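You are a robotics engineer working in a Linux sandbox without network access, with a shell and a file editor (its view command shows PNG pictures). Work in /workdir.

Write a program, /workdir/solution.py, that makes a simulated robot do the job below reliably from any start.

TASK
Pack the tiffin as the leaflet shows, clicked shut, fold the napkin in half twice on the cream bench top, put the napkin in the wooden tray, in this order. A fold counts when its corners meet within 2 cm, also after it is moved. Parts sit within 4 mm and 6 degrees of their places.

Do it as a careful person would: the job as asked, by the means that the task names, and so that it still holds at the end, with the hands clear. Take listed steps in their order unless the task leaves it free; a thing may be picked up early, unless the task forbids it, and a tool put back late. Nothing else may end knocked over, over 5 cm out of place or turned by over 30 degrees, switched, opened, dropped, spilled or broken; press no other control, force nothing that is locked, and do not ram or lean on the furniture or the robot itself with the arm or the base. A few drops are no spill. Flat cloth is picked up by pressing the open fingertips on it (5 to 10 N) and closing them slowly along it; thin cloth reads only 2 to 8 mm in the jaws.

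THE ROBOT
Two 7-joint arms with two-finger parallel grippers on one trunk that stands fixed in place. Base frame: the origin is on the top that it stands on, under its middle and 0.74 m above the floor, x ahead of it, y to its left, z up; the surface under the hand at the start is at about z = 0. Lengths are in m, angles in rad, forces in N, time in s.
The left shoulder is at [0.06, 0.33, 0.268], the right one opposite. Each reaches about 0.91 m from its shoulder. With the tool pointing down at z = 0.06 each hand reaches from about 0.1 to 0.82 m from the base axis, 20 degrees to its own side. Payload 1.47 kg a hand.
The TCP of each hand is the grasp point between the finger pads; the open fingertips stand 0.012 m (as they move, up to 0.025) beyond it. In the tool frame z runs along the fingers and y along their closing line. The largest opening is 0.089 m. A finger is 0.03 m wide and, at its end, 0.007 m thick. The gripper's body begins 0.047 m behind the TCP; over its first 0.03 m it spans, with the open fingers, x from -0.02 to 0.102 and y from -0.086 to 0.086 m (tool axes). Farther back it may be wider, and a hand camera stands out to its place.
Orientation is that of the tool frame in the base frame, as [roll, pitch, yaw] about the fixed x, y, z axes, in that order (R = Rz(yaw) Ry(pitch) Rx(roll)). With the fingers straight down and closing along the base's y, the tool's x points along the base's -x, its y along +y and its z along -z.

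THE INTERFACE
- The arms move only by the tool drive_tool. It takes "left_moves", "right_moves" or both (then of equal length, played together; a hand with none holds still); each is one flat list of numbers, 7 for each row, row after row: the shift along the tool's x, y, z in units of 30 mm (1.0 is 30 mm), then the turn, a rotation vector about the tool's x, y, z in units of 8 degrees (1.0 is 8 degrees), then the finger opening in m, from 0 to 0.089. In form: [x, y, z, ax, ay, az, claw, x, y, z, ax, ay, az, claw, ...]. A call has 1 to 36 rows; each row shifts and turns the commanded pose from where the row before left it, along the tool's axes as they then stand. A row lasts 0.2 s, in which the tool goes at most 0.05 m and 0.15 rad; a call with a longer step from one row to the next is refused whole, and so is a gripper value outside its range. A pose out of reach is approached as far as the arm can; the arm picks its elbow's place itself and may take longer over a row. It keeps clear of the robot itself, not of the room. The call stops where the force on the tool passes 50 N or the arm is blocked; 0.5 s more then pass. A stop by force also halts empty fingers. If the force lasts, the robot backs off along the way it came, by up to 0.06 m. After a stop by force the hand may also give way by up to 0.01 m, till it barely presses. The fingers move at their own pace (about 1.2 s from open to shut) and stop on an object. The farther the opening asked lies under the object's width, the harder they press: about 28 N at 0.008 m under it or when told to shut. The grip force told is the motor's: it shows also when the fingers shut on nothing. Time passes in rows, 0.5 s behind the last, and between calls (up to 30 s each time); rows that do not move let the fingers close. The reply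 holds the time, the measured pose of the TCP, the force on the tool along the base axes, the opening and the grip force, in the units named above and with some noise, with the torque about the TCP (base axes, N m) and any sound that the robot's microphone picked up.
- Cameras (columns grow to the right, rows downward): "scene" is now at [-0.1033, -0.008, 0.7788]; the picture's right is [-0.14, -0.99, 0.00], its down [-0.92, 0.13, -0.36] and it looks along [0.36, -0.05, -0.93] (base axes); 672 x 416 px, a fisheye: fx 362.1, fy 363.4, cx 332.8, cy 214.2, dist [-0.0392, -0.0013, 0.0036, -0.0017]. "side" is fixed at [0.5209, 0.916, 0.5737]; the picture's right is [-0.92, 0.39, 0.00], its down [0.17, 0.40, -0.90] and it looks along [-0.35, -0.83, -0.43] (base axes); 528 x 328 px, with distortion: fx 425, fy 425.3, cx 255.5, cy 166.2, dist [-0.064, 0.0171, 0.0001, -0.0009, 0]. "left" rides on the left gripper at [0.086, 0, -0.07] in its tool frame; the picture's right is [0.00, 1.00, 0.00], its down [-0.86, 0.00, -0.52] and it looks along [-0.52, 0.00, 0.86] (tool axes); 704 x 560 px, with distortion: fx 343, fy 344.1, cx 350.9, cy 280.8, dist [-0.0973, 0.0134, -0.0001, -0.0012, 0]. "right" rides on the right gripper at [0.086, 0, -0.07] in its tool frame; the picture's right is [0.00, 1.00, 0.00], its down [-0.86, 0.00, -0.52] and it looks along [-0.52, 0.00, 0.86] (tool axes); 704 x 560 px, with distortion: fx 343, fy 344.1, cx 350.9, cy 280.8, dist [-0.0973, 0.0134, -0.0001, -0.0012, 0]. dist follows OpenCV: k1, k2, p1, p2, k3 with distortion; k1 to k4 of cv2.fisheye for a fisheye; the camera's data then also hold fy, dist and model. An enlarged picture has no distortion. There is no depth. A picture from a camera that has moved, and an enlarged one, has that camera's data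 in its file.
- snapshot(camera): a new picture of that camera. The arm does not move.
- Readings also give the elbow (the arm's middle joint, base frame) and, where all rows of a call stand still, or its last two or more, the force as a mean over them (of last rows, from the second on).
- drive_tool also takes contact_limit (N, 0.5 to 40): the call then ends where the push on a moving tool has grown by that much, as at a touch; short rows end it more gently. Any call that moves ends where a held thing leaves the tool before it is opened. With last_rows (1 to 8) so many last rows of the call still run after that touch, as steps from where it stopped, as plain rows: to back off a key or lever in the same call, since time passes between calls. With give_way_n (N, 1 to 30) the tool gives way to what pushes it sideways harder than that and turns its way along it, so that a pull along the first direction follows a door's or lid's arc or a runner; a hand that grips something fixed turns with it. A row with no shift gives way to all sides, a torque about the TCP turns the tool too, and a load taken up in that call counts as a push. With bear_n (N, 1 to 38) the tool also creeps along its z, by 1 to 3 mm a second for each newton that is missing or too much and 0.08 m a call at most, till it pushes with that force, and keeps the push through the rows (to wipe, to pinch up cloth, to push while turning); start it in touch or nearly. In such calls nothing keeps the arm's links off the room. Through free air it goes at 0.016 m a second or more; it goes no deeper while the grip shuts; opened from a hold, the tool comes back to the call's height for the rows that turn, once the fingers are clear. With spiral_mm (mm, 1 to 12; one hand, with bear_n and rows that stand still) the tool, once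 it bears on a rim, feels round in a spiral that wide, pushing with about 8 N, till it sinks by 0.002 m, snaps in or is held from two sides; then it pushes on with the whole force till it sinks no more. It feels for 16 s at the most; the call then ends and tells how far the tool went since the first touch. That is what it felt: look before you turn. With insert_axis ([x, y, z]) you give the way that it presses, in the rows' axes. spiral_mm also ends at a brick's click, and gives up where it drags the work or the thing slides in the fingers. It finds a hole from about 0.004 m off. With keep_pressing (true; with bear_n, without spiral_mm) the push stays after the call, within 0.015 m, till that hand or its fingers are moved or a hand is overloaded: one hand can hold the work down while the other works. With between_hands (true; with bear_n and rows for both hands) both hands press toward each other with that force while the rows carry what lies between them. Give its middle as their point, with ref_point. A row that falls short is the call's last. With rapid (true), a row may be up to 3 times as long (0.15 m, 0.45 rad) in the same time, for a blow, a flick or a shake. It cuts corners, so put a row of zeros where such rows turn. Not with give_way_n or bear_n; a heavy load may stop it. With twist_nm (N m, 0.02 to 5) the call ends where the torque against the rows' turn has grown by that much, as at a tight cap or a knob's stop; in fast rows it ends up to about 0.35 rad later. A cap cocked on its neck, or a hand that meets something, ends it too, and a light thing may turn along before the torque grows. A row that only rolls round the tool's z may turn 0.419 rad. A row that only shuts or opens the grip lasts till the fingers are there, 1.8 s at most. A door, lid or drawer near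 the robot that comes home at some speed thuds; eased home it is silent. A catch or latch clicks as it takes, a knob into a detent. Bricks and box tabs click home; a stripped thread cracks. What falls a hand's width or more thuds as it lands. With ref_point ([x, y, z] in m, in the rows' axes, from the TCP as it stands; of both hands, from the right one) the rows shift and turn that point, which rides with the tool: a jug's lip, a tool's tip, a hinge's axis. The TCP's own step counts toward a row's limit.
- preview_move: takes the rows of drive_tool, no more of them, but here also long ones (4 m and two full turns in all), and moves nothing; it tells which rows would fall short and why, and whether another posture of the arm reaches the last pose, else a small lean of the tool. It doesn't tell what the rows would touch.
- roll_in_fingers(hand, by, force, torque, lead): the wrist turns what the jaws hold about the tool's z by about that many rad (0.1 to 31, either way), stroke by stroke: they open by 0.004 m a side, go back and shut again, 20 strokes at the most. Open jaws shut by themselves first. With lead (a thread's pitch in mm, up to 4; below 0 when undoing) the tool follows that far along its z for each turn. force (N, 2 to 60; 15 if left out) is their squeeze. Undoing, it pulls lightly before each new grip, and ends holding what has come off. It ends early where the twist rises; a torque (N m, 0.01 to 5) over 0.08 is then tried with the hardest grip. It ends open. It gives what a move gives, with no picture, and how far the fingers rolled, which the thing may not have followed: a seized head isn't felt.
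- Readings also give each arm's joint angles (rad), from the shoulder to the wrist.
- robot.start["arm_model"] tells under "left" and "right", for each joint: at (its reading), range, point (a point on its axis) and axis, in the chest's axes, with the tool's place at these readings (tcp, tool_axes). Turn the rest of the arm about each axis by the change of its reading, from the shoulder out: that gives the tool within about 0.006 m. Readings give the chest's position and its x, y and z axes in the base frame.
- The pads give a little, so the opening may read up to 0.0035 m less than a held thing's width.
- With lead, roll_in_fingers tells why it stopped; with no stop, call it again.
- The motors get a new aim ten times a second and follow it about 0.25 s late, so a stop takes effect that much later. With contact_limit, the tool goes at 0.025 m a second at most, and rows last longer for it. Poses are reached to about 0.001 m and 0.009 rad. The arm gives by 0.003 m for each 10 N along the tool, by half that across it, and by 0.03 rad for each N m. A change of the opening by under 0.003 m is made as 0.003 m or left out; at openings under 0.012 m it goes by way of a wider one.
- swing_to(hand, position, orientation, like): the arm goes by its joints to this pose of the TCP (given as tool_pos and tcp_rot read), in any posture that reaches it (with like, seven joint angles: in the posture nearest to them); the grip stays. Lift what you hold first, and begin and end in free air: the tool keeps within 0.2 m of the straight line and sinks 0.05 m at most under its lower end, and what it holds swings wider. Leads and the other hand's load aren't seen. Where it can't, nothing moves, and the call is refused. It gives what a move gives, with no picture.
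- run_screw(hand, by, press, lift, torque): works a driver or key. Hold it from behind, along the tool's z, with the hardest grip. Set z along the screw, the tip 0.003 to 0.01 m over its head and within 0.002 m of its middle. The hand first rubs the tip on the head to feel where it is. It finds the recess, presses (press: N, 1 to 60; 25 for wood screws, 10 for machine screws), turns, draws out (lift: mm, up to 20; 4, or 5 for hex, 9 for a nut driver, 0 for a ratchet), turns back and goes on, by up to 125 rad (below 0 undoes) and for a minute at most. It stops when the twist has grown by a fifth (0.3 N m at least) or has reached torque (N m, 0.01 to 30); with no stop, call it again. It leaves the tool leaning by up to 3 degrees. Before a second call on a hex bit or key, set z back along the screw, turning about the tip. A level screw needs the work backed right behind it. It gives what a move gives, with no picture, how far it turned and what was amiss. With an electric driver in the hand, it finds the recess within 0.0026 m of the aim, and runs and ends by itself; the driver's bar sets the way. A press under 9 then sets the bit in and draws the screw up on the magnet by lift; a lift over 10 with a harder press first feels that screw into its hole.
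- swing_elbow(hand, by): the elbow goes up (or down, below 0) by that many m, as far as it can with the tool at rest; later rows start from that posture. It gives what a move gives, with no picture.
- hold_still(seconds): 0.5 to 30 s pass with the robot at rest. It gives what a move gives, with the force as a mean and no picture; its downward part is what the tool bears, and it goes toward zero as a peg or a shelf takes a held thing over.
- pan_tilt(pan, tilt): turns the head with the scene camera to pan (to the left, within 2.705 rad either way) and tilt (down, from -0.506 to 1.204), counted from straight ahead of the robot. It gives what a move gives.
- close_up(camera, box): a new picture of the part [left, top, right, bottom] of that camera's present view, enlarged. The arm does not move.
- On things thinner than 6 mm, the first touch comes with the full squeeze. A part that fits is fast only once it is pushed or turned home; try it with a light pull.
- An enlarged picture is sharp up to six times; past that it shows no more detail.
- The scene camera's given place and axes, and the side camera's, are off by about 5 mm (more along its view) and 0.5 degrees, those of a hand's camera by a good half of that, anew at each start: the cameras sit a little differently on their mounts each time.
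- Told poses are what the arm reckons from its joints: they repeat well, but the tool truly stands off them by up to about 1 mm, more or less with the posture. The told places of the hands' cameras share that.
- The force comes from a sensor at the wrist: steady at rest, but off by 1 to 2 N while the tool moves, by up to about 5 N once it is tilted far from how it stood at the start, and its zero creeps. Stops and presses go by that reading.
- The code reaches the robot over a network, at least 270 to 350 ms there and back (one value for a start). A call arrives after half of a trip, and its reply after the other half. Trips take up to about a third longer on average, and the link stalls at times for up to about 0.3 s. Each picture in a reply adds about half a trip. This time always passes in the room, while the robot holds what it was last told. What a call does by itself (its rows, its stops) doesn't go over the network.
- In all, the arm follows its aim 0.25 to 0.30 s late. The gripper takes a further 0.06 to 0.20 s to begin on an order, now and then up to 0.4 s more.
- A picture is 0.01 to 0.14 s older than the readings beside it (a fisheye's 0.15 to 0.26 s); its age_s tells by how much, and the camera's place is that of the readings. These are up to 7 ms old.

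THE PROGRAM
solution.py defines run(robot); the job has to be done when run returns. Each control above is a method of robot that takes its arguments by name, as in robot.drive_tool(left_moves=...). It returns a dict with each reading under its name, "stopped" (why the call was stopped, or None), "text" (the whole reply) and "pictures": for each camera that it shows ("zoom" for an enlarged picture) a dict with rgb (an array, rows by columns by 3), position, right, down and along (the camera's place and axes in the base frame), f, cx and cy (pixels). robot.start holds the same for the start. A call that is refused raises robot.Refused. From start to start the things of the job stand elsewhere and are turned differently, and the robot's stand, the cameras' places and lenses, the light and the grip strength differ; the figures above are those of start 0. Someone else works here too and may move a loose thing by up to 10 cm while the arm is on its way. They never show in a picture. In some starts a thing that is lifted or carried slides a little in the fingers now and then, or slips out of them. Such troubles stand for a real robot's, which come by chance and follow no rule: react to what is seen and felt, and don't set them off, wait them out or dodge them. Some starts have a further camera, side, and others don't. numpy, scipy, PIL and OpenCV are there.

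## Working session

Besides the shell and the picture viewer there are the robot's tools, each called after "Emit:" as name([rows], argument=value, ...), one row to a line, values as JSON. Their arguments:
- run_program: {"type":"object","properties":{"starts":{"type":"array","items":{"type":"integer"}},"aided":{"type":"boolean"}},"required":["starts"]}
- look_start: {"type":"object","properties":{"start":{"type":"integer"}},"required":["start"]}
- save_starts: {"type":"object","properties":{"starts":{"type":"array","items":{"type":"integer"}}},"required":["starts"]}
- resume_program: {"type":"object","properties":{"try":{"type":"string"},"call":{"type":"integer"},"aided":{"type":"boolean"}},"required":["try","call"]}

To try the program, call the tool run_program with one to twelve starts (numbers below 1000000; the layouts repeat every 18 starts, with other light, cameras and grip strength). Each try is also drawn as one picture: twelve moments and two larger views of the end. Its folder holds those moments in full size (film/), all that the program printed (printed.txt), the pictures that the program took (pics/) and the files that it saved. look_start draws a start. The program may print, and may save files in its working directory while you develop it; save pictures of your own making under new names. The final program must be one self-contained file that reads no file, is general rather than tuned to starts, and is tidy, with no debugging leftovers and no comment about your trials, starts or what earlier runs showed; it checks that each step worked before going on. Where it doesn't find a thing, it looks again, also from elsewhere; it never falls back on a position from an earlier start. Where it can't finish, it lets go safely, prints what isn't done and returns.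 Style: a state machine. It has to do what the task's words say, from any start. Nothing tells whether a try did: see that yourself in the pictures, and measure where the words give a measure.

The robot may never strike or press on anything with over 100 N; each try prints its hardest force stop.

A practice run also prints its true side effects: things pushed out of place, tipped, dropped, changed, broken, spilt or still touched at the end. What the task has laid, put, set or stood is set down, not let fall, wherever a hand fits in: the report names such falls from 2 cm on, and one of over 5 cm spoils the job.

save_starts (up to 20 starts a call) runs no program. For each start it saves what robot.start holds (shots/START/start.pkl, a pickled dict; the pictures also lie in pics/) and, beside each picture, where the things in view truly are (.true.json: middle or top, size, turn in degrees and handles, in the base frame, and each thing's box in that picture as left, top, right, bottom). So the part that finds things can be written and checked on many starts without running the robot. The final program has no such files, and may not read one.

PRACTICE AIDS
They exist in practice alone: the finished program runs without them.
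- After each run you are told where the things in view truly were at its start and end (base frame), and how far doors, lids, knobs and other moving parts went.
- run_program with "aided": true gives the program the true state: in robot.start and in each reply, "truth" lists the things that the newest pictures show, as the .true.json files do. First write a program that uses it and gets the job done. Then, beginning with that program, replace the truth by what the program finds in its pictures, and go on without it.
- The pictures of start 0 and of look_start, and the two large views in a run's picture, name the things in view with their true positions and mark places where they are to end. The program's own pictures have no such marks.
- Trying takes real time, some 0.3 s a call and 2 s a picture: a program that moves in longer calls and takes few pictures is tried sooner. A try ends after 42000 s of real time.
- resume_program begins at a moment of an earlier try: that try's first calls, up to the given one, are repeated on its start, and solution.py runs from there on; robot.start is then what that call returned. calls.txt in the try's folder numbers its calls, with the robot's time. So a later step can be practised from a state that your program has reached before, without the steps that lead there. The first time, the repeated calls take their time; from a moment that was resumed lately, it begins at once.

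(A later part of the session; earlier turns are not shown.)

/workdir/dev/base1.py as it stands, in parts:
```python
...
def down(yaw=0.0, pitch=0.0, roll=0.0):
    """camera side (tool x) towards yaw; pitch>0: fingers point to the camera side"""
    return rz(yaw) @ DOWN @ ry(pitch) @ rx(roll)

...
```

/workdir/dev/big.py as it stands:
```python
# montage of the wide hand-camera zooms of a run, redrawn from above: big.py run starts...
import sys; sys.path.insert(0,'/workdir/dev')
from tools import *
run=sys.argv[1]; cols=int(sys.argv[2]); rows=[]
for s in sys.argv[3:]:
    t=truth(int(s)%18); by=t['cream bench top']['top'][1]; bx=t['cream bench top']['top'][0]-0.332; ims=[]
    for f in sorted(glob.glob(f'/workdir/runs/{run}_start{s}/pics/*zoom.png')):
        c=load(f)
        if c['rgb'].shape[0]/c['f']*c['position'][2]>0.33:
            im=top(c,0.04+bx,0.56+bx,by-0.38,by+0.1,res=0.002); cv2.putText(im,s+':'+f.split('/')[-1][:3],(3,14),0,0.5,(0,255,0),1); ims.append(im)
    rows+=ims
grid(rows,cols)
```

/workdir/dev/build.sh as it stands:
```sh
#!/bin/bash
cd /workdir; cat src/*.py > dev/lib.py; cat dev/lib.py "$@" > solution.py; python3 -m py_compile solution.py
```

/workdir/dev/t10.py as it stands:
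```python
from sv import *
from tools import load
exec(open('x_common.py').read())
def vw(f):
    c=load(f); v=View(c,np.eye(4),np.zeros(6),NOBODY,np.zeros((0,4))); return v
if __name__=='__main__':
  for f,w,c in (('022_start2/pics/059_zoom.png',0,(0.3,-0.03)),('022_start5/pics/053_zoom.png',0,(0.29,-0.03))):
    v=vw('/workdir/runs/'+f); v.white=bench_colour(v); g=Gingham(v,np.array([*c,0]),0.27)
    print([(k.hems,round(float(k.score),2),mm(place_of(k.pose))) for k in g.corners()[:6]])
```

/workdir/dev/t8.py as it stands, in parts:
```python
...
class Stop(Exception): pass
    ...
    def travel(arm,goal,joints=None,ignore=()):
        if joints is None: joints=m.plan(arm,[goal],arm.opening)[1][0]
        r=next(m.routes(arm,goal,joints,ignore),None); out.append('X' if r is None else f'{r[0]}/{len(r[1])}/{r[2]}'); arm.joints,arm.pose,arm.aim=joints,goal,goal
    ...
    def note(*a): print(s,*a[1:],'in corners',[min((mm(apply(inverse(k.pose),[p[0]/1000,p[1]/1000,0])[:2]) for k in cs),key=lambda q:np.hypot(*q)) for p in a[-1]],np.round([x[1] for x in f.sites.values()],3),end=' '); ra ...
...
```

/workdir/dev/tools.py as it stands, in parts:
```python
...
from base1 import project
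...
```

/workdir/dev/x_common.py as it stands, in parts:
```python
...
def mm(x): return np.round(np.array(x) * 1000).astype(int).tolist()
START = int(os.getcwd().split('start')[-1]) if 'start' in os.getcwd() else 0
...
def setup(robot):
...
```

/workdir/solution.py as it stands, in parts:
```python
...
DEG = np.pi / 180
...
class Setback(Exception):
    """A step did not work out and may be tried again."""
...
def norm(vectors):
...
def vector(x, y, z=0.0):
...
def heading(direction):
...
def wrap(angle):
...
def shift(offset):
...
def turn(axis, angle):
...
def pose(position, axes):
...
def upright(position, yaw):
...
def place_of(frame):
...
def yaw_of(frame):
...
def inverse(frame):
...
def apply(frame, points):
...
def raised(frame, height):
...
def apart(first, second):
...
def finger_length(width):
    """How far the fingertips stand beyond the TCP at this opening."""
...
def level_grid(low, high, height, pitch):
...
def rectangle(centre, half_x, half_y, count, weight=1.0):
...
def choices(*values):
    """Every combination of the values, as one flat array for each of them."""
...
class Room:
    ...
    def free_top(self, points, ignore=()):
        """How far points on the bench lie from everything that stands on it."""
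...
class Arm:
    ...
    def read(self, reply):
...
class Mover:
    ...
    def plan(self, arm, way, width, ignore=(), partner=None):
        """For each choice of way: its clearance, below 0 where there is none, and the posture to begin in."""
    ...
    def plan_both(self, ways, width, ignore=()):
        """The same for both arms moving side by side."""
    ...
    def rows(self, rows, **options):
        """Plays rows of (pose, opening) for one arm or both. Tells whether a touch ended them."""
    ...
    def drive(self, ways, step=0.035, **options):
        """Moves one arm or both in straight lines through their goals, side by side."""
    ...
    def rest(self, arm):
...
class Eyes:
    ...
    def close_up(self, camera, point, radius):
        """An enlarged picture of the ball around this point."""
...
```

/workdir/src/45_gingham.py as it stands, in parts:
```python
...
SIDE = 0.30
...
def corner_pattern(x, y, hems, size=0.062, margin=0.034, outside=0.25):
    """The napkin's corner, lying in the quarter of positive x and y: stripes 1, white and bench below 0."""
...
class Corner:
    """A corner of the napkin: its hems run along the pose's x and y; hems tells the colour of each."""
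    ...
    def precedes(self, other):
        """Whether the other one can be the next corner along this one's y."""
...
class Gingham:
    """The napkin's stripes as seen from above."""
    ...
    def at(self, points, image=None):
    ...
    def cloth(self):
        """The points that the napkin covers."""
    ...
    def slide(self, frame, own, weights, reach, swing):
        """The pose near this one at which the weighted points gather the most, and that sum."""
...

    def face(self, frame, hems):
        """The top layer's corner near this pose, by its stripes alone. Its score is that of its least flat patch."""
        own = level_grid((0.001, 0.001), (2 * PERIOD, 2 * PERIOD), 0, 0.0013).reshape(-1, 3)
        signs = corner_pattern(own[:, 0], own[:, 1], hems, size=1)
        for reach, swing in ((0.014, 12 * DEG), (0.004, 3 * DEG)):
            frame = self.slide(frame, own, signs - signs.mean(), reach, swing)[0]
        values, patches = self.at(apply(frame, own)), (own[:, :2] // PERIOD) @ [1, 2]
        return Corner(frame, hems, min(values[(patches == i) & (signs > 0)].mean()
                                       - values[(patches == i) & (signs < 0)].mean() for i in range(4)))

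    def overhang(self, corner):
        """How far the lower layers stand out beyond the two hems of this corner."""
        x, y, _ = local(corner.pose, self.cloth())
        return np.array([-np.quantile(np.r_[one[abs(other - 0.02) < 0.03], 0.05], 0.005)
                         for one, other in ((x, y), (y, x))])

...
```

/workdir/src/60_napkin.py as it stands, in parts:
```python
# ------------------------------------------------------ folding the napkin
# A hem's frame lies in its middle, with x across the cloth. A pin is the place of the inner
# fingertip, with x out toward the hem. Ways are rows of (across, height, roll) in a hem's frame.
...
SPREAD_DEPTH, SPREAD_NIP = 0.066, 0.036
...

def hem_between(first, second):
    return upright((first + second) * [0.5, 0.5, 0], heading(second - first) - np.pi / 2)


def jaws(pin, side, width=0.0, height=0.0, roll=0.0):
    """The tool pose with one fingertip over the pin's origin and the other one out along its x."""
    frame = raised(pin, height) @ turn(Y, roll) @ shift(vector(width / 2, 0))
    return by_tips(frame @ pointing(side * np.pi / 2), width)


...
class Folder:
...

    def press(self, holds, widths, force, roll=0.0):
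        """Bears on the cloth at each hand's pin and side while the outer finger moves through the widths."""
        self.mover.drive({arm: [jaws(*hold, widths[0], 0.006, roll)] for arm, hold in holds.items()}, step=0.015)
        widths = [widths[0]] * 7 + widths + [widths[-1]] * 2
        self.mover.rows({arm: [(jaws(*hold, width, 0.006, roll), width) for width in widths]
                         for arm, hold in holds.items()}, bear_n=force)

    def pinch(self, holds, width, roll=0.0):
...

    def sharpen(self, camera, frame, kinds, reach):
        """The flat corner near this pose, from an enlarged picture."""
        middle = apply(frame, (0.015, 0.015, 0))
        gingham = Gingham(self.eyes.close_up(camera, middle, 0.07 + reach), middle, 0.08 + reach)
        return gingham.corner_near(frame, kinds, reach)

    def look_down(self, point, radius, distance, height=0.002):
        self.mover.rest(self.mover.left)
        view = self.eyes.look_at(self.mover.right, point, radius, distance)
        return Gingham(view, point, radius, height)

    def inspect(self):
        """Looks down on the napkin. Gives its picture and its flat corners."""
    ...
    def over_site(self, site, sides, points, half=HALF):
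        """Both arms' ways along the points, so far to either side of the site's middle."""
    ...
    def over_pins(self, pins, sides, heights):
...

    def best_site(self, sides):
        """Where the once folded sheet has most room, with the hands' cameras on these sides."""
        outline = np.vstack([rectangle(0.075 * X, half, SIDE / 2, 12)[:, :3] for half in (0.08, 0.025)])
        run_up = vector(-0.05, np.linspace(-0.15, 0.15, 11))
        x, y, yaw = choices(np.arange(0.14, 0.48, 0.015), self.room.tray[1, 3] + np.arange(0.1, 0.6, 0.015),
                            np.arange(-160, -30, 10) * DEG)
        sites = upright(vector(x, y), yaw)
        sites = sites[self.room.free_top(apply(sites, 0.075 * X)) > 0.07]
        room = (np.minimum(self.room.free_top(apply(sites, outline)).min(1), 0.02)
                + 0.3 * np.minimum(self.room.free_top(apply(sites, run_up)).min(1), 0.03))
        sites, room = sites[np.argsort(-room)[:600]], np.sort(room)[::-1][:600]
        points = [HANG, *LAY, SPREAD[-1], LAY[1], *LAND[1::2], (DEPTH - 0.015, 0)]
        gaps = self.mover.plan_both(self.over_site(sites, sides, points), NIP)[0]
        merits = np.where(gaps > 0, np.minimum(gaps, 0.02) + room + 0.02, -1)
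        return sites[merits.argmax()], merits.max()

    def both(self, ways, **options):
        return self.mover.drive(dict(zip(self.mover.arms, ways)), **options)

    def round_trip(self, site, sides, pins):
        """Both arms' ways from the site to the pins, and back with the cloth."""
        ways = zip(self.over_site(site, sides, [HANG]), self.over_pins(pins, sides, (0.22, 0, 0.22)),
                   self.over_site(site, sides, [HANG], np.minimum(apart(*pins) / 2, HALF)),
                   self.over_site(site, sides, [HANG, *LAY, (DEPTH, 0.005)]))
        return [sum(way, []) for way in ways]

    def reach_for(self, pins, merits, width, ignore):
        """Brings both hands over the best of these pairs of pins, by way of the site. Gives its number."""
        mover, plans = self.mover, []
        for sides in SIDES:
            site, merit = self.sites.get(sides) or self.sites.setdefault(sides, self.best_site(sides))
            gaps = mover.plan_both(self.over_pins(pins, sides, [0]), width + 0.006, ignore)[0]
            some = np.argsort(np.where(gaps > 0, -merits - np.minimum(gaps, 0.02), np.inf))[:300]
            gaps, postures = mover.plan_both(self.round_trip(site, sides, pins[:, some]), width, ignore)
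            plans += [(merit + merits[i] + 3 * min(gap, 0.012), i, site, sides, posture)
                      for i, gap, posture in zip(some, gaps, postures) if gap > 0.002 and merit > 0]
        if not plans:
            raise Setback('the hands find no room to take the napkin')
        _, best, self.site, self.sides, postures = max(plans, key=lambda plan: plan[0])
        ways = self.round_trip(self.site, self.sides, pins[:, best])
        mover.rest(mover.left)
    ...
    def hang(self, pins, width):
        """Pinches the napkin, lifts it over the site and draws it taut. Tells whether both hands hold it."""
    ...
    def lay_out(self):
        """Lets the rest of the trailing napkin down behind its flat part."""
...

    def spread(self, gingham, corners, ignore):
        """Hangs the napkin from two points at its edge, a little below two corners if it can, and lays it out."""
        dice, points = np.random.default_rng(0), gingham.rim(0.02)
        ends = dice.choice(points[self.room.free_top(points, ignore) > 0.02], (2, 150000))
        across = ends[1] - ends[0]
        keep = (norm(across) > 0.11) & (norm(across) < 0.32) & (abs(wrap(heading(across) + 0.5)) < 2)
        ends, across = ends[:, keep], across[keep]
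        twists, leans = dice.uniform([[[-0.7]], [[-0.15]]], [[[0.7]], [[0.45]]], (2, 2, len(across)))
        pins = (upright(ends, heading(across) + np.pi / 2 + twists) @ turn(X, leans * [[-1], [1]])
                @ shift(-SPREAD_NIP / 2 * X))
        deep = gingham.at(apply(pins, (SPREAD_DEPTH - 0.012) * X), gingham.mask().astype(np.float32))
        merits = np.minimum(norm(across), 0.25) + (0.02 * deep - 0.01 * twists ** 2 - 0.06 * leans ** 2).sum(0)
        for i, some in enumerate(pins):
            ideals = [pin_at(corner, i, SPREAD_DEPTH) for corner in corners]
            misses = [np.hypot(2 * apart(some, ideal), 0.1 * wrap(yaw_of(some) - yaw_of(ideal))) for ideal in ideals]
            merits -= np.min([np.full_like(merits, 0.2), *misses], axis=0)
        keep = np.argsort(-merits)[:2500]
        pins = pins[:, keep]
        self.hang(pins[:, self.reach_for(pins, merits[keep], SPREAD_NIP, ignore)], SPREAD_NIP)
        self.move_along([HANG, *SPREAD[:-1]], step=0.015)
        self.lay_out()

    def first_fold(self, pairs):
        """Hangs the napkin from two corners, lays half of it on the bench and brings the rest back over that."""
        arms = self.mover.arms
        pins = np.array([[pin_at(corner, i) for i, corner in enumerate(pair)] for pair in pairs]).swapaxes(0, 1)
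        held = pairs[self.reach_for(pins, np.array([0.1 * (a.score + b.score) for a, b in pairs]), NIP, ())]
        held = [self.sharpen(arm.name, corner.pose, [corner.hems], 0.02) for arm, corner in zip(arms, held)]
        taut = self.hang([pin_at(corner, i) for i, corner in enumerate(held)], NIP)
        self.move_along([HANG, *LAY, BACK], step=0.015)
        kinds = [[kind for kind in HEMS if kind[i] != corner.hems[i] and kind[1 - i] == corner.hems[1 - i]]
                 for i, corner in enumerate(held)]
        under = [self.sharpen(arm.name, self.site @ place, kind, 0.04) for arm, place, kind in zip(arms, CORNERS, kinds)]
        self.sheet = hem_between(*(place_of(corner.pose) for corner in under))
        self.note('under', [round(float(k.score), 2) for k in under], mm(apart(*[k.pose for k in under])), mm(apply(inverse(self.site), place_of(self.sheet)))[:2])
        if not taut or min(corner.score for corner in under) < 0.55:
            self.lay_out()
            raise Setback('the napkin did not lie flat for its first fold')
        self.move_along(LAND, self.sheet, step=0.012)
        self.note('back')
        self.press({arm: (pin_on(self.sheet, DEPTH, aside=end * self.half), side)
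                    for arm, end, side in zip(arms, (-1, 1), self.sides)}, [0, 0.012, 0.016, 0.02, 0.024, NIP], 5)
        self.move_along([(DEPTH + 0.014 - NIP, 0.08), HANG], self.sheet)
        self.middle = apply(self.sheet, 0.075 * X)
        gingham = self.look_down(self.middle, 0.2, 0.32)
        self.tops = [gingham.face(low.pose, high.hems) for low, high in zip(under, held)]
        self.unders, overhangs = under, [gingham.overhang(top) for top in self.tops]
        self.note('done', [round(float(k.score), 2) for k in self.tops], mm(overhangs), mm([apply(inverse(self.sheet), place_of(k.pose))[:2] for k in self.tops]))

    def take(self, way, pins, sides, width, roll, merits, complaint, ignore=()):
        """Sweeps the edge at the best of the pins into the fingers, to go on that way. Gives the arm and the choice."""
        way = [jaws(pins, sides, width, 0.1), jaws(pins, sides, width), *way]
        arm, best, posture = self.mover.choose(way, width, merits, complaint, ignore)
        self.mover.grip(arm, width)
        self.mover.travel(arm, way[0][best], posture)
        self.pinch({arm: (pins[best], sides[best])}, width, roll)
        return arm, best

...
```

```bash
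cd /workdir && cp src/60_napkin.py dev/old_60.py && python3 - <<'E'
p='src/45_gingham.py'; s=open(p).read()
old=s[s.index('    def face('):s.index('    def overhang')]
new='''    def face(self, frame, hems, origin=(0.001, 0.001), reach=0.014):
        """The top layer's corner near this pose, by a square of its stripes alone; scored by the least flat patch."""
        own = level_grid(origin, np.add(origin, 0.055), 0, 0.0013).reshape(-1, 3)
        signs = corner_pattern(own[:, 0], own[:, 1], hems, size=1)
        own = own - own.mean(0)
        frame = frame @ shift(np.add(origin, 0.0275))
        for reach, swing in ((reach, 12 * DEG), (0.004, 3 * DEG), (0.0015, 1 * DEG)):
            frame = self.slide(frame, own, signs - signs.mean(), reach, swing)[0]
        values, patches = self.at(apply(frame, own)), (own[:, :2] > 0) @ [1, 2]
        score = min(values[(patches == i) & (signs > 0)].mean() - values[(patches == i) & (signs < 0)].mean()
                    for i in range(4))
        return Corner(frame @ shift(-np.add(origin, 0.0275)), hems, score)

'''
s=s.replace(old,new); open(p,'w').write(s)

p='src/60_napkin.py'; s=open(p).read()
a=s.index('# A hem\'s frame'); b=s.index('def hem_between')
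s=s[:a]+'''# A hem's frame lies in its middle, with x across the cloth. A pin is the place between the
# fingertips, with x out toward the hem. Ways are rows of (across, height) in a hem's frame.

CORNERS = upright((0, -SIDE / 2), 0), upright((0, SIDE / 2), -np.pi / 2)
SIDES = (-1, -1), (1, 1), (1, -1)
HALF, NIP, SPREAD_DEPTH = 0.128, 0.032, 0.048
END_DEPTH, END_INSET, END_NIP = 0.026, 0.062, 0.042
CREASE_DEPTH, CREASE_NIP = 0.032, 0.05
HANG = (-0.06, 0.3)
SPREAD = [(-0.06, 0.26), (0.215, 0.05)]
ALOFT = (0.15, 0.2)
FOLD = [(0.19, 0.15), (0.045, 0.03), (0.022, 0.008)]
STOW = [(0.19, 0.17), (0.185, 0.135), (0.045, 0.025), (CREASE_DEPTH, 0.012)]


def pin_on(hem, across, height=0.0, roll=0.0, aside=0.0):
    return hem @ upright(vector(across, aside, height), np.pi) @ turn(Y, roll)


def pin_at(corner, index, depth):
    """Where to pinch the edge that runs off a hem's first or second corner."""
    hem = raised(corner.pose, -corner.pose[2, 3]) @ inverse(CORNERS[index])
    return pin_on(hem, depth, aside=(2 * index - 1) * HALF)


'''+s[b:]
s=s.replace('''def jaws(pin, side, width=0.0, height=0.0, roll=0.0):
    """The tool pose with one fingertip over the pin's origin and the other one out along its x."""
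    frame = raised(pin, height) @ turn(Y, roll) @ shift(vector(width / 2, 0))
''','''def jaws(pin, side, width=0.0, height=0.0, roll=0.0, lag=0.0):
    """The tool pose with the fingertips along the pin's x; with a lag of 1 the inner one is on the pin."""
    frame = raised(pin, height) @ turn(Y, roll) @ shift(vector(lag * width / 2, 0))
''')
a=s.index('    def press('); b=s.index('    def sharpen')
s=s[:a]+'''    def pinch(self, holds, width, **manner):
        """Bears on the cloth at each hand's pin and side, and closes the fingers along it."""
        def poses(opening, height):
            return {arm: jaws(*hold, opening, height, **manner) for arm, hold in holds.items()}
        self.mover.drive({arm: [poses(width, 0.03)[arm], poses(width, 0.006)[arm]] for arm in holds}, step=0.018)
        widths = [width] * 7 + [*np.linspace(width, 0.012, int(width / 0.004)), 0, 0, 0]
        self.mover.rows({arm: [(poses(some, 0.006)[arm], some) for some in widths] for arm in holds}, bear_n=7.5)
        self.mover.rows({arm: [(goal, 0)] * 3 for arm, goal in poses(0, 0.008).items()})
        self.note('w', [arm.width for arm in holds])
        if min(arm.width for arm in holds) < 0.001:
            raise Setback('the fingers closed on no cloth')

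'''+s[b:]
a=s.index('    def sharpen'); b=s.index('    def look_down')
s=s[:a]+'''    def midway(self, camera, corner, index):
        """The corner once more, by the stripes halfway along its edge in an enlarged picture."""
        origin = (0.115, 0.001)[::1 - 2 * index]
        middle = apply(corner.pose, (*np.add(origin, 0.03), 0))
        return Gingham(self.eyes.close_up(camera, middle, 0.06), middle, 0.08).face(corner.pose, corner.hems, origin)

'''+s[b:]
a=s.index('    def best_site'); b=s.index('    def spread(')
s=s[:a]+'''    def best_site(self, sides):
        """Where the spread sheet has most room, with the hands' cameras on these sides."""
        outline = np.vstack([rectangle(0.085 * X, half, SIDE / 2, 12)[:, :3] for half in (0.09, 0.03)])
        x, y, yaw = choices(np.arange(0.14, 0.48, 0.015), self.room.tray[1, 3] + np.arange(0.1, 0.6, 0.015),
                            np.arange(-160, -30, 10) * DEG)
        sites = upright(vector(x, y), yaw)
        sites = sites[self.room.free_top(apply(sites, 0.085 * X)) > 0.08]
        room = np.minimum(self.room.free_top(apply(sites, outline)).min(1), 0.02)
        sites, room = sites[np.argsort(-room)[:600]], np.sort(room)[::-1][:600]
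        gaps = self.mover.plan_both(self.over_site(sites, sides, [HANG, *SPREAD, ALOFT, *FOLD]), NIP)[0]
        merits = np.where(gaps > 0, np.minimum(gaps, 0.02) + room + 0.02, -1)
        return sites[merits.argmax()], merits.max()

    def both(self, ways, **options):
        return self.mover.drive(dict(zip(self.mover.arms, ways)), **options)

    def round_trip(self, site, sides, pins, points):
        """Both arms' ways from the site to the pins, and back along the points with the cloth."""
        ways = zip(self.over_site(site, sides, [HANG]), self.over_pins(pins, sides, (0.2, 0, 0.2)),
                   self.over_site(site, sides, points[:1], np.minimum(apart(*pins) / 2, HALF)),
                   self.over_site(site, sides, points))
        return [sum(way, []) for way in ways]

    def reach_for(self, pins, merits, points, ignore):
        """Brings both hands over the best of these pairs of pins, by way of the site. Gives its number."""
        mover, plans = self.mover, []
        for sides in SIDES:
            site, merit = self.sites.get(sides) or self.sites.setdefault(sides, self.best_site(sides))
            gaps = mover.plan_both(self.over_pins(pins, sides, [0]), NIP + 0.006, ignore)[0]
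            some = np.argsort(np.where(gaps > 0, -merits - np.minimum(gaps, 0.02), np.inf))[:300]
            gaps, postures = mover.plan_both(self.round_trip(site, sides, pins[:, some], points), NIP, ignore)
            plans += [(merit + merits[i] + 3 * min(gap, 0.012), i, site, sides, posture)
                      for i, gap, posture in zip(some, gaps, postures) if gap > 0.002 and merit > 0]
        if not plans:
            raise Setback('the hands find no room to take the napkin')
        _, best, self.site, self.sides, postures = max(plans, key=lambda plan: plan[0])
        mover.rest(mover.left)
        mover.rows({arm: [(arm.aim, NIP)] * 2 for arm in mover.arms})
        for i in (1, 0):
            mover.travel(mover.arms[i], self.over_site(self.site, self.sides, [HANG])[i][0], postures[i])
        self.note('site', mm(self.site[:2, 3]), round(yaw_of(self.site) / DEG), self.sides)
        self.both(self.over_pins(pins[:, best], self.sides, [0.2, 0.12]))
        return best

    def move_along(self, points, **options):
        return self.both(self.over_site(self.site, self.sides, points, self.half), **options)

    def trail(self, pins, points):
        """Pinches the napkin, draws it taut at the first point and lays it down along the others."""
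        arms = self.mover.arms
        self.pinch(dict(zip(arms, zip(pins, self.sides))), NIP)
        self.both(self.over_pins(pins, self.sides, [0.2]), step=0.03)
        self.half = min(apart(*pins) / 2, HALF - 0.005)
        self.move_along(points[:1], step=0.03)
        self.half = HALF + 0.015
        taut = self.move_along(points[:1], step=0.001, contact_limit=2.5)
        span = norm(np.subtract(*(apply(arm.pose, finger_length(0) * Z) for arm in arms)))
        self.half = min(span / 2 - 0.002, HALF + 0.003)
        self.note('hang', taut, round(span / 2, 4))
        self.move_along(points, step=0.015)
        onward = points[-1][0] + np.sign(points[-1][0] - points[-2][0]) * 0.012, points[-1][1]
        ways = self.over_site(self.site, self.sides, [onward], self.half)
        self.mover.rows({arm: [(arm.aim, 0.012), *[(way[0], NIP)] * 4] for arm, way in zip(arms, ways)})
        self.move_along([(onward[0], 0.1), ALOFT, HANG])
        self.middle = apply(self.site, 0.1 * X)
        return taut

'''+s[b:]
s=s.replace('''        pins = (upright(ends, heading(across) + np.pi / 2 + twists) @ turn(X, leans * [[-1], [1]])
                @ shift(-SPREAD_NIP / 2 * X))
''','''        pins = upright(ends, heading(across) + np.pi / 2 + twists) @ turn(X, leans * [[-1], [1]])
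''')
s=s.replace('''        self.hang(pins[:, self.reach_for(pins, merits[keep], SPREAD_NIP, ignore)], SPREAD_NIP)
        self.move_along([HANG, *SPREAD[:-1]], step=0.015)
        self.lay_out()
''','''        points = [HANG, *SPREAD]
        self.trail(pins[:, self.reach_for(pins, merits[keep], points, ignore)], points)
''')
a=s.index('    def first_fold'); b=s.index('    def take(')
s=s[:a]+'''    def first_fold(self, pair):
        """Lifts the napkin by the middles of two edges, so that its halves hang together, and lays it down."""
        points = [ALOFT, *FOLD]
        *leans, inset = choices((0, 0.2, 0.4), (0, 0.2, 0.4), (0, 0.012))
        manners = [shift(vector(0, end * inset)) @ turn(X, end * lean) for end, lean in zip((-1, 1), leans)]
        pins = np.array([pin_at(corner, i, SIDE / 2) @ manners[i] for i, corner in enumerate(pair)])
        best = self.reach_for(pins, -0.03 * sum(leans) - 0.5 * inset, points, ())
        held = [self.midway(arm.name, corner, i) for i, (arm, corner) in enumerate(zip(self.mover.arms, pair))]
        self.note('mid', [round(float(k.score), 2) for k in held], mm([apply(inverse(a.pose), place_of(pin_at(b, i, SIDE / 2)))[:2] for i, (a, b) in enumerate(zip(pair, held))]), [l[best] for l in leans])
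        self.trail([pin_at(corner, i, SIDE / 2) @ manners[i][best] for i, corner in enumerate(held)], points)
        self.sheet = self.site
        self.look_down(apply(self.site, 0.085 * X), 0.2, 0.32)
        self.note('done')

'''+s[b:]
s=s.replace("self.pinch({arm: (pins[best], sides[best])}, width, roll)","self.pinch({arm: (pins[best], sides[best])}, width, roll=roll, lag=1)")
open(p,'w').write(s)
E
cat > dev/e_fold.py <<'E'
import traceback
def run(robot):
  global FOLD
  if START >= 18: FOLD = [(0.17 - x, z) for x, z in FOLD]
  m, s, e, f = setup(robot)
  f.middle = np.array(s.t['napkin']['centre']) * [1, 1, 0]
  for n in range(3):
    try:
        g, cs = f.inspect(); K = np.array(s.t['napkin']['own_corners'])
        print(round(s.time), [(round(float(k.score), 2), int(norm(K - place_of(k.pose)).argmin()), mm(norm(K - place_of(k.pose)).min())) for k in cs], end=' ')
        pairs = [(a, b) for a, b in product(cs, repeat=2) if a.precedes(b) and abs(apart(a.pose, b.pose) - 0.29) < 0.025 and abs(wrap(heading(place_of(b.pose) - place_of(a.pose)))) < 1.5]
        if n and pairs:
            f.first_fold(pairs[0]); return
        f.spread(g, cs, () if n else ['tiffin']); print()
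    except Exception as x:
        print('EXC', [l.split('line ')[1] for l in traceback.format_exc().splitlines() if 'solution.py' in l][1:4], str(x)[:150])
        return
E
dev/build.sh && cd dev && timeout 300 python3 t8.py 1 17 0; cd ..; dev/build.sh dev/x_common.py dev/e_fold.py
```

```text
Traceback (most recent call last):
  File "/workdir/dev/t8.py", line 20, in <module>
    try: f.spread(g,cs,['tiffin'])
         ~~~~~~~~^^^^^^^^^^^^^^^^^
  File "/workdir/dev/lib.py", line 1170, in spread
    self.trail(pins[:, self.reach_for(pins, merits[keep], points, ignore)], points)
                       ~~~~~~~~~~~~~~^^^^^^^^^^^^^^^^^^^^^^^^^^^^^^^^^^^^
  File "/workdir/dev/lib.py", line 1125, in reach_for
    self.note('site', mm(self.site[:2, 3]), round(yaw_of(self.site) / DEG), self.sides)
    ~~~~~~~~~^^^^^^^^^^^^^^^^^^^^^^^^^^^^^^^^^^^^^^^^^^^^^^^^^^^^^^^^^^^^^^^^^^^^^^^^^^
  File "/workdir/dev/t8.py", line 18, in note
    def note(*a): print(s,*a[1:],'in corners',[min((mm(apply(inverse(k.pose),[p[0]/1000,p[1]/1000,0])[:2]) for k in cs),key=lambda q:np.hypot(*q)) for p in a[-1]],np.round([x[1] for x in f.sites.values()],3),end=' '); raise Stop
                                               ~~~^^^^^^^^^^^^^^^^^^^^^^^^^^^^^^^^^^^^^^^^^^^^^^^^^^^^^^^^^^^^^^^^^^^^^^^^^^^^^^^^^^^^^^^^^^^^^^^^
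  File "/workdir/dev/t8.py", line 18, in <genexpr>
    def note(*a): print(s,*a[1:],'in corners',[min((mm(apply(inverse(k.pose),[p[0]/1000,p[1]/1000,0])[:2]) for k in cs),key=lambda q:np.hypot(*q)) for p in a[-1]],np.round([x[1] for x in f.sites.values()],3),end=' '); raise Stop
                                                                              ~^^^
TypeError: 'int' object is not subscriptable
```

```bash
cd /workdir && python3 - <<'E'
import re
p='dev/t8.py'; s=open(p).read()
s=re.sub(r"'in corners',\[min.*?for p in a\[-1\]\],","",s); open(p,'w').write(s)
E
cd dev && (timeout 300 python3 t8.py 1 17 0 & timeout 300 python3 t8.py 2 5 6; wait)
```

```text
2 [275, 83] -90 (-1, -1) [0.058 0.052 0.052] ['0.0/1/0.16', '0.0/1/0.0', '0.1/1/0.0', '0.05/1/0.1', '0.05/1/0.1'] 13
5 [275, 86] -90 (-1, -1) [0.057 0.042 0.042] ['0.0/1/0.1', '0.0/1/0.0', '0.1/1/0.0', '0.05/1/0.1', '0.05/1/0.1'] 10
6 the hands find no room to take the napkin
1 [335, -84] -100 (1, 1) [0.056 0.057 0.053] ['0.0/1/0.0', '0.0/1/0.0', '0.0/1/0.0', '0.0/1/0.05', '0.05/1/0.0'] 12
17 [260, 127] -90 (-1, -1) [0.054 0.054 0.052] ['0.0/2/0.0', '0.0/1/0.0', '0.0/2/0.0', '0.16/1/0.0', '0.0/1/0.16'] 12
0 [320, -155] -90 (-1, -1) [ 0.024 -1.    -1.   ] ['0.0/1/0.0', '0.0/1/0.0', '0.0/1/0.0', '0.0/2/0.0', '0.0/2/0.0'] 11
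```

Emit:
run_program(starts=[1,5,17,19,23,20], aided=true)

```text
start 1: the program ran to its end; ended at 151 s after 43 calls; force stops 0; side effects: none; picture: runs/047_start1/film.png
truly, at the start (base frame, m): tiffin carrier middle [0.271, 0.029, 0.077], turned -91.0 degrees; yellow tin middle [0.462, 0.327, 0.029], turned -92.0 degrees; green tin middle [0.457, 0.207, 0.029], turned -92.0 degrees; red tin middle [0.345, 0.332, 0.029], turned -92.0 degrees; pickle pot middle [0.257, 0.372, 0.022], turned -92.0 degrees; steel cover middle [0.336, 0.185, 0.022], turned 90.0 degrees; tiffin spoon middle [0.206, 0.372, 0.066], turned -92.0 degrees; salt pot middle [0.254, 0.308, 0.027], turned -92.0 degrees; pickle lid middle [0.251, 0.245, 0.016], turned 88.0 degrees; carrying handle middle [0.156, 0.197, 0.014], turned 128.0 degrees; salt lid middle [0.249, 0.177, 0.016], turned 88.0 degrees; napkin middle [0.356, -0.18, 0.014], its own corners [[0.338, -0.231, 0.001], [0.256, -0.178, 0.03], [0.315, -0.033, 0.001], [0.505, -0.216, 0.003]], 41% lying open; cream bench top top [0.332, -0.075, 0.0], turned 90.0 degrees; napkin tray top [0.317, -0.454, 0.005], turned -84.0 degrees; leaflet middle [0.603, -0.175, 0.133], turned -87.0 degrees; yellow chopping board middle [0.345, 0.272, 0.023], turned -92.0 degrees
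truly, at the end (base frame, m): tiffin carrier middle [0.271, 0.029, 0.077], turned -91.0 degrees; yellow tin middle [0.462, 0.327, 0.029], turned -92.0 degrees; green tin middle [0.457, 0.207, 0.029], turned -92.0 degrees; red tin middle [0.345, 0.332, 0.029], turned -92.0 degrees; pickle pot middle [0.257, 0.372, 0.022], turned -92.0 degrees; steel cover middle [0.336, 0.185, 0.022], turned 90.0 degrees; tiffin spoon middle [0.206, 0.372, 0.066], turned -92.0 degrees; salt pot middle [0.254, 0.308, 0.027], turned -92.0 degrees; pickle lid middle [0.251, 0.245, 0.016], turned 88.0 degrees; carrying handle middle [0.156, 0.197, 0.014], turned 128.0 degrees; salt lid middle [0.249, 0.177, 0.016], turned 88.0 degrees; napkin middle [0.323, -0.17, 0.002], its own corners [[0.465, -0.26, 0.001], [0.164, -0.218, 0.001], [0.158, -0.219, 0.001], [0.459, -0.267, 0.001]], 51% lying open; cream bench top top [0.332, -0.075, 0.0], turned 90.0 degrees; napkin tray top [0.317, -0.454, 0.005], turned -84.0 degrees; leaflet middle [0.603, -0.175, 0.133], turned -87.0 degrees; wooden tray middle [0.317, -0.454, 0.011], turned -84.0 degrees
6 [(0.86, 2, 3), (0.79, 3, 3)] site [335, -84] -100 (1, 1); w [0.0021, 0.0021]; hang True 0.1307; 
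93 [(0.86, 1, 2), (0.86, 0, 2)] site [335, -84] -100 (1, 1); mid [0.83, 0.88] [[147, 17], [25, 153]] [np.float64(0.0), np.float64(0.0)]; w [0.0021, 0.0021]; hang True 0.1326; done [[151,159,1],[162,-145,1],[164,-151,1],[159,154,1]]

start 5: the program ran to its end; ended at 65 s after 16 calls; force stops 0; side effects: napkin is still touched; picture: runs/047_start5/film.png
truly, at the start (base frame, m): tiffin carrier middle [0.271, 0.188, 0.077], turned -104.0 degrees; yellow tin middle [0.459, 0.515, 0.029], turned -94.0 degrees; green tin middle [0.451, 0.395, 0.029], turned -94.0 degrees; red tin middle [0.343, 0.523, 0.029], turned -94.0 degrees; pickle pot middle [0.255, 0.566, 0.022], turned -94.0 degrees; steel cover middle [0.334, 0.403, 0.022], turned -94.0 degrees; tiffin spoon middle [0.204, 0.568, 0.066], turned -94.0 degrees; salt pot middle [0.251, 0.502, 0.027], turned -94.0 degrees; pickle lid middle [0.246, 0.44, 0.016], turned 86.0 degrees; carrying handle middle [0.153, 0.507, 0.014], turned 143.0 degrees; salt lid middle [0.242, 0.372, 0.016], turned 86.0 degrees; napkin middle [0.356, 0.021, 0.014], its own corners [[0.338, -0.031, 0.001], [0.256, 0.022, 0.03], [0.314, 0.165, 0.01], [0.506, -0.016, 0.003]], 42% lying open; cream bench top top [0.332, 0.125, 0.0], turned 90.0 degrees; napkin tray top [0.326, -0.224, 0.005], turned -88.0 degrees; leaflet middle [0.615, 0.078, 0.133], turned -91.0 degrees; red tape gun middle [0.241, 0.939, 0.029], turned 10.0 degrees
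truly, at the end (base frame, m): tiffin carrier middle [0.271, 0.188, 0.077], turned -104.0 degrees; yellow tin middle [0.459, 0.515, 0.029], turned -94.0 degrees; green tin middle [0.451, 0.395, 0.029], turned -94.0 degrees; red tin middle [0.343, 0.523, 0.029], turned -94.0 degrees; pickle pot middle [0.255, 0.566, 0.022], turned -94.0 degrees; steel cover middle [0.334, 0.403, 0.022], turned -94.0 degrees; tiffin spoon middle [0.204, 0.568, 0.066], turned -94.0 degrees; salt pot middle [0.251, 0.502, 0.027], turned -94.0 degrees; pickle lid middle [0.246, 0.44, 0.016], turned 86.0 degrees; carrying handle middle [0.153, 0.507, 0.014], turned 143.0 degrees; salt lid middle [0.242, 0.372, 0.016], turned 86.0 degrees; napkin middle [0.196, 0.144, 0.129], its own corners [[0.308, 0.122, 0.009], [0.071, 0.21, 0.071], [0.105, 0.164, 0.273], [0.271, 0.171, 0.049]], 15% lying open; cream bench top top [0.332, 0.125, 0.0], turned 90.0 degrees; napkin tray top [0.326, -0.224, 0.005], turned -88.0 degrees; leaflet middle [0.615, 0.078, 0.133], turned -91.0 degrees
4 [(0.85, 2, 8), (0.77, 3, 2)] site [275, 86] -90 (-1, -1); w [0.0023, 0.002]; EXC ['1170, in spread', '1140, in trail', '1130, in move_along'] it slipped out of the fingers

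start 17: the program ran to its end; ended at 157 s after 43 calls; force stops 0; side effects: none; picture: runs/047_start17/film.png
truly, at the start (base frame, m): tiffin carrier middle [0.309, 0.25, 0.077], turned -102.0 degrees; yellow tin middle [0.417, 0.585, 0.029], turned -90.0 degrees; green tin middle [0.417, 0.465, 0.029], turned -90.0 degrees; red tin middle [0.307, 0.613, 0.029], turned 103.0 degrees; pickle pot middle [0.21, 0.622, 0.022], turned -90.0 degrees; steel cover middle [0.307, 0.505, 0.022], turned -91.0 degrees; tiffin spoon middle [0.159, 0.62, 0.066], turned -90.0 degrees; salt pot middle [0.206, 0.509, 0.027], turned -4.0 degrees; pickle lid middle [0.295, 0.403, 0.016], turned 152.0 degrees; carrying handle middle [0.098, 0.454, 0.012], turned -44.0 degrees; salt lid middle [0.21, 0.427, 0.016], turned 90.0 degrees; napkin middle [0.306, 0.07, 0.015], its own corners [[0.288, 0.019, 0.001], [0.206, 0.072, 0.03], [0.262, 0.203, 0.031], [0.458, 0.036, 0.003]], 39% lying open; cream bench top top [0.282, 0.175, 0.0], turned 90.0 degrees; napkin tray top [0.264, -0.183, 0.005], turned -85.0 degrees; leaflet middle [0.555, 0.062, 0.133], turned -91.0 degrees; wooden tray middle [0.264, -0.183, 0.011], turned -85.0 degrees
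truly, at the end (base frame, m): tiffin carrier middle [0.309, 0.25, 0.077], turned -102.0 degrees; yellow tin middle [0.417, 0.585, 0.029], turned -90.0 degrees; green tin middle [0.417, 0.465, 0.029], turned -90.0 degrees; red tin middle [0.307, 0.613, 0.029], turned 103.0 degrees; pickle pot middle [0.21, 0.622, 0.022], turned -90.0 degrees; steel cover middle [0.307, 0.505, 0.022], turned -91.0 degrees; tiffin spoon middle [0.159, 0.62, 0.066], turned -90.0 degrees; salt pot middle [0.206, 0.509, 0.027], turned -4.0 degrees; pickle lid middle [0.295, 0.403, 0.016], turned 152.0 degrees; carrying handle middle [0.098, 0.454, 0.012], turned -44.0 degrees; salt lid middle [0.21, 0.427, 0.016], turned 90.0 degrees; napkin middle [0.281, 0.043, 0.006], its own corners [[0.459, 0.001, 0.001], [0.209, 0.039, 0.001], [0.103, 0.133, 0.001], [0.346, -0.021, 0.019]], 51% lying open; cream bench top top [0.282, 0.175, 0.0], turned 90.0 degrees; napkin tray top [0.265, -0.184, 0.005], turned -84.0 degrees; leaflet middle [0.555, 0.062, 0.133], turned -91.0 degrees; wooden tray middle [0.265, -0.184, 0.011], turned -84.0 degrees
5 [(0.8, 3, 3), (0.73, 2, 32)] site [260, 127] -90 (-1, -1); w [0.002, 0.002]; hang True 0.1324; 
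91 [(0.87, 0, 4), (0.84, 1, 8)] site [260, 127] -90 (-1, -1); mid [0.32, 0.86] [[156, 22], [26, 146]] [np.float64(0.0), np.float64(0.0)]; w [0.002, 0.002]; hang False 0.143; done [[126,199,1],[88,-51,1],[-6,-157,1],[148,86,19]]

start 19: the program ran to its end; ended at 140 s after 39 calls; force stops 0; side effects: none; picture: runs/047_start19/film.png
truly, at the start (base frame, m): tiffin carrier middle [0.271, 0.029, 0.077], turned -91.0 degrees; yellow tin middle [0.462, 0.327, 0.029], turned -92.0 degrees; green tin middle [0.457, 0.207, 0.029], turned -92.0 degrees; red tin middle [0.345, 0.332, 0.029], turned -92.0 degrees; pickle pot middle [0.256, 0.372, 0.022], turned -92.0 degrees; steel cover middle [0.336, 0.185, 0.022], turned 90.0 degrees; tiffin spoon middle [0.205, 0.372, 0.066], turned -92.0 degrees; salt pot middle [0.254, 0.308, 0.027], turned -92.0 degrees; pickle lid middle [0.251, 0.246, 0.016], turned 88.0 degrees; carrying handle middle [0.156, 0.197, 0.014], turned 128.0 degrees; salt lid middle [0.249, 0.178, 0.016], turned 88.0 degrees; napkin middle [0.356, -0.179, 0.014], its own corners [[0.338, -0.231, 0.001], [0.256, -0.178, 0.03], [0.315, -0.033, 0.001], [0.506, -0.215, 0.003]], 41% lying open; cream bench top top [0.332, -0.075, 0.0], turned 90.0 degrees; napkin tray top [0.317, -0.454, 0.005], turned -84.0 degrees; leaflet middle [0.603, -0.175, 0.133], turned -87.0 degrees; yellow chopping board middle [0.344, 0.272, 0.023], turned -92.0 degrees
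truly, at the end (base frame, m): tiffin carrier middle [0.271, 0.029, 0.077], turned -91.0 degrees; yellow tin middle [0.462, 0.327, 0.029], turned -92.0 degrees; green tin middle [0.457, 0.207, 0.029], turned -92.0 degrees; red tin middle [0.345, 0.332, 0.029], turned -92.0 degrees; pickle pot middle [0.256, 0.372, 0.022], turned -92.0 degrees; steel cover middle [0.336, 0.185, 0.022], turned 90.0 degrees; tiffin spoon middle [0.205, 0.372, 0.066], turned -92.0 degrees; salt pot middle [0.254, 0.308, 0.027], turned -92.0 degrees; pickle lid middle [0.251, 0.246, 0.016], turned 88.0 degrees; carrying handle middle [0.156, 0.197, 0.014], turned 128.0 degrees; salt lid middle [0.249, 0.178, 0.016], turned 88.0 degrees; napkin middle [0.317, -0.181, 0.002], its own corners [[0.481, -0.134, 0.003], [0.183, -0.083, 0.001], [0.174, -0.088, 0.001], [0.475, -0.136, 0.002]], 51% lying open; cream bench top top [0.332, -0.075, 0.0], turned 90.0 degrees; napkin tray top [0.317, -0.454, 0.005], turned -84.0 degrees; leaflet middle [0.603, -0.175, 0.133], turned -87.0 degrees; wooden tray middle [0.317, -0.454, 0.011], turned -84.0 degrees
6 [(0.86, 2, 5), (0.79, 3, 4)] site [335, -99] -100 (-1, -1); w [0.0024, 0.002]; hang True 0.1313; 
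86 [(0.88, 0, 4), (0.82, 1, 4)] site [335, -99] -100 (-1, -1); mid [0.87, 0.88] [[149, 20], [25, 151]] [np.float64(0.0), np.float64(0.0)]; w [0.002, 0.002]; hang True 0.1315; done [[9,150,3],[11,-152,1],[17,-160,1],[12,144,2]]

start 23: the program ran to its end; ended at 163 s after 47 calls; force stops 0; side effects: none; picture: runs/047_start23/film.png
truly, at the start (base frame, m): tiffin carrier middle [0.271, 0.188, 0.077], turned -104.0 degrees; yellow tin middle [0.459, 0.515, 0.029], turned -94.0 degrees; green tin middle [0.451, 0.395, 0.029], turned -94.0 degrees; red tin middle [0.343, 0.523, 0.029], turned -94.0 degrees; pickle pot middle [0.256, 0.566, 0.022], turned -94.0 degrees; steel cover middle [0.334, 0.403, 0.022], turned -94.0 degrees; tiffin spoon middle [0.205, 0.568, 0.066], turned -94.0 degrees; salt pot middle [0.251, 0.502, 0.027], turned -94.0 degrees; pickle lid middle [0.247, 0.439, 0.016], turned 86.0 degrees; carrying handle middle [0.153, 0.507, 0.014], turned 143.0 degrees; salt lid middle [0.242, 0.372, 0.016], turned 86.0 degrees; napkin middle [0.356, 0.02, 0.014], its own corners [[0.338, -0.031, 0.001], [0.256, 0.022, 0.03], [0.314, 0.165, 0.01], [0.506, -0.016, 0.003]], 42% lying open; cream bench top top [0.332, 0.125, 0.0], turned 90.0 degrees; napkin tray top [0.326, -0.224, 0.005], turned -88.0 degrees; leaflet middle [0.615, 0.078, 0.133], turned -91.0 degrees; red tape gun middle [0.241, 0.939, 0.029], turned 10.0 degrees
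truly, at the end (base frame, m): tiffin carrier middle [0.271, 0.188, 0.077], turned -104.0 degrees; yellow tin middle [0.459, 0.515, 0.029], turned -94.0 degrees; green tin middle [0.451, 0.395, 0.029], turned -94.0 degrees; red tin middle [0.343, 0.523, 0.029], turned -94.0 degrees; pickle pot middle [0.256, 0.566, 0.022], turned -94.0 degrees; steel cover middle [0.334, 0.403, 0.022], turned -94.0 degrees; tiffin spoon middle [0.205, 0.568, 0.066], turned -94.0 degrees; salt pot middle [0.251, 0.502, 0.027], turned -94.0 degrees; pickle lid middle [0.247, 0.439, 0.016], turned 86.0 degrees; carrying handle middle [0.153, 0.507, 0.014], turned 143.0 degrees; salt lid middle [0.242, 0.372, 0.016], turned 86.0 degrees; napkin middle [0.274, 0.003, 0.002], its own corners [[0.427, 0.076, 0.003], [0.126, 0.077, 0.002], [0.116, 0.072, 0.001], [0.422, 0.072, 0.002]], 50% lying open; cream bench top top [0.332, 0.125, 0.0], turned 90.0 degrees; napkin tray top [0.326, -0.224, 0.005], turned -88.0 degrees; wooden tray middle [0.326, -0.224, 0.011], turned -88.0 degrees; yellow chopping board middle [0.341, 0.463, 0.023], turned -94.0 degrees
4 [(0.84, 2, 9), (0.8, 3, 5)] site [275, 86] -90 (-1, -1); w [0.002, 0.002]; hang True 0.1306; 
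93 [(0.87, 0, 1), (0.85, 1, 2)] site [275, 86] -90 (-1, -1); mid [0.86, 0.82] [[151, 26], [24, 150]] [np.float64(0.0), np.float64(0.0)]; w [0.002, 0.002]; hang True 0.131; done [[10,152,3],[9,-149,2],[14,-159,1],[14,147,2]]

start 20: the program ran to its end; ended at 161 s after 47 calls; force stops 0; side effects: none; picture: runs/047_start20/film.png
truly, at the start (base frame, m): tiffin carrier middle [0.328, 0.181, 0.077], turned -31.0 degrees; yellow tin middle [0.467, 0.535, 0.029], turned -90.0 degrees; green tin middle [0.467, 0.415, 0.029], turned -90.0 degrees; red tin middle [0.35, 0.535, 0.029], turned -90.0 degrees; pickle pot middle [0.26, 0.572, 0.022], turned -90.0 degrees; steel cover middle [0.35, 0.415, 0.022], turned -90.0 degrees; tiffin spoon middle [0.209, 0.57, 0.066], turned -90.0 degrees; salt pot middle [0.26, 0.508, 0.027], turned -90.0 degrees; pickle lid middle [0.26, 0.445, 0.016], turned 90.0 degrees; carrying handle middle [0.17, 0.498, 0.015], turned 160.0 degrees; salt lid middle [0.26, 0.377, 0.016], turned 90.0 degrees; napkin middle [0.355, 0.018, 0.015], its own corners [[0.338, -0.032, 0.001], [0.257, 0.022, 0.03], [0.318, 0.166, 0.009], [0.483, -0.007, 0.001]], 41% lying open; cream bench top top [0.332, 0.125, 0.0], turned 90.0 degrees; napkin tray top [0.319, -0.227, 0.005], turned -88.0 degrees; leaflet middle [0.598, 0.008, 0.133], turned -87.0 degrees; wooden tray middle [0.319, -0.227, 0.011], turned -88.0 degrees
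truly, at the end (base frame, m): tiffin carrier middle [0.328, 0.181, 0.077], turned -31.0 degrees; yellow tin middle [0.467, 0.535, 0.029], turned -90.0 degrees; green tin middle [0.467, 0.415, 0.029], turned -90.0 degrees; red tin middle [0.35, 0.535, 0.029], turned -90.0 degrees; pickle pot middle [0.26, 0.572, 0.022], turned -90.0 degrees; steel cover middle [0.35, 0.415, 0.022], turned -90.0 degrees; tiffin spoon middle [0.209, 0.57, 0.066], turned -90.0 degrees; salt pot middle [0.26, 0.508, 0.027], turned -90.0 degrees; pickle lid middle [0.26, 0.445, 0.016], turned 90.0 degrees; carrying handle middle [0.17, 0.498, 0.015], turned 160.0 degrees; salt lid middle [0.26, 0.377, 0.016], turned 90.0 degrees; napkin middle [0.257, 0.0, 0.002], its own corners [[0.411, 0.072, 0.006], [0.11, 0.075, 0.001], [0.101, 0.068, 0.001], [0.393, 0.057, 0.001]], 51% lying open; cream bench top top [0.332, 0.125, 0.0], turned 90.0 degrees; napkin tray top [0.319, -0.227, 0.005], turned -88.0 degrees; wooden tray middle [0.319, -0.227, 0.011], turned -88.0 degrees; yellow chopping board middle [0.352, 0.475, 0.023], turned -90.0 degrees
5 [(0.86, 2, 9), (0.78, 3, 18)] site [260, 83] -90 (-1, -1); w [0.0024, 0.002]; hang True 0.1312; 
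98 [(0.88, 0, 4), (0.82, 1, 9)] site [260, 83] -90 (-1, -1); mid [0.87, 0.84] [[148, 13], [21, 151]] [np.float64(0.0), np.float64(0.0)]; w [0.002, 0.002]; hang True 0.1358; done [[11,151,6],[8,-150,1],[15,-159,1],[26,133,1]]
```

```bash
cd /workdir && python3 dev/big.py 047 6 1 5 17 19 23 20
```

```text
(no output)
```

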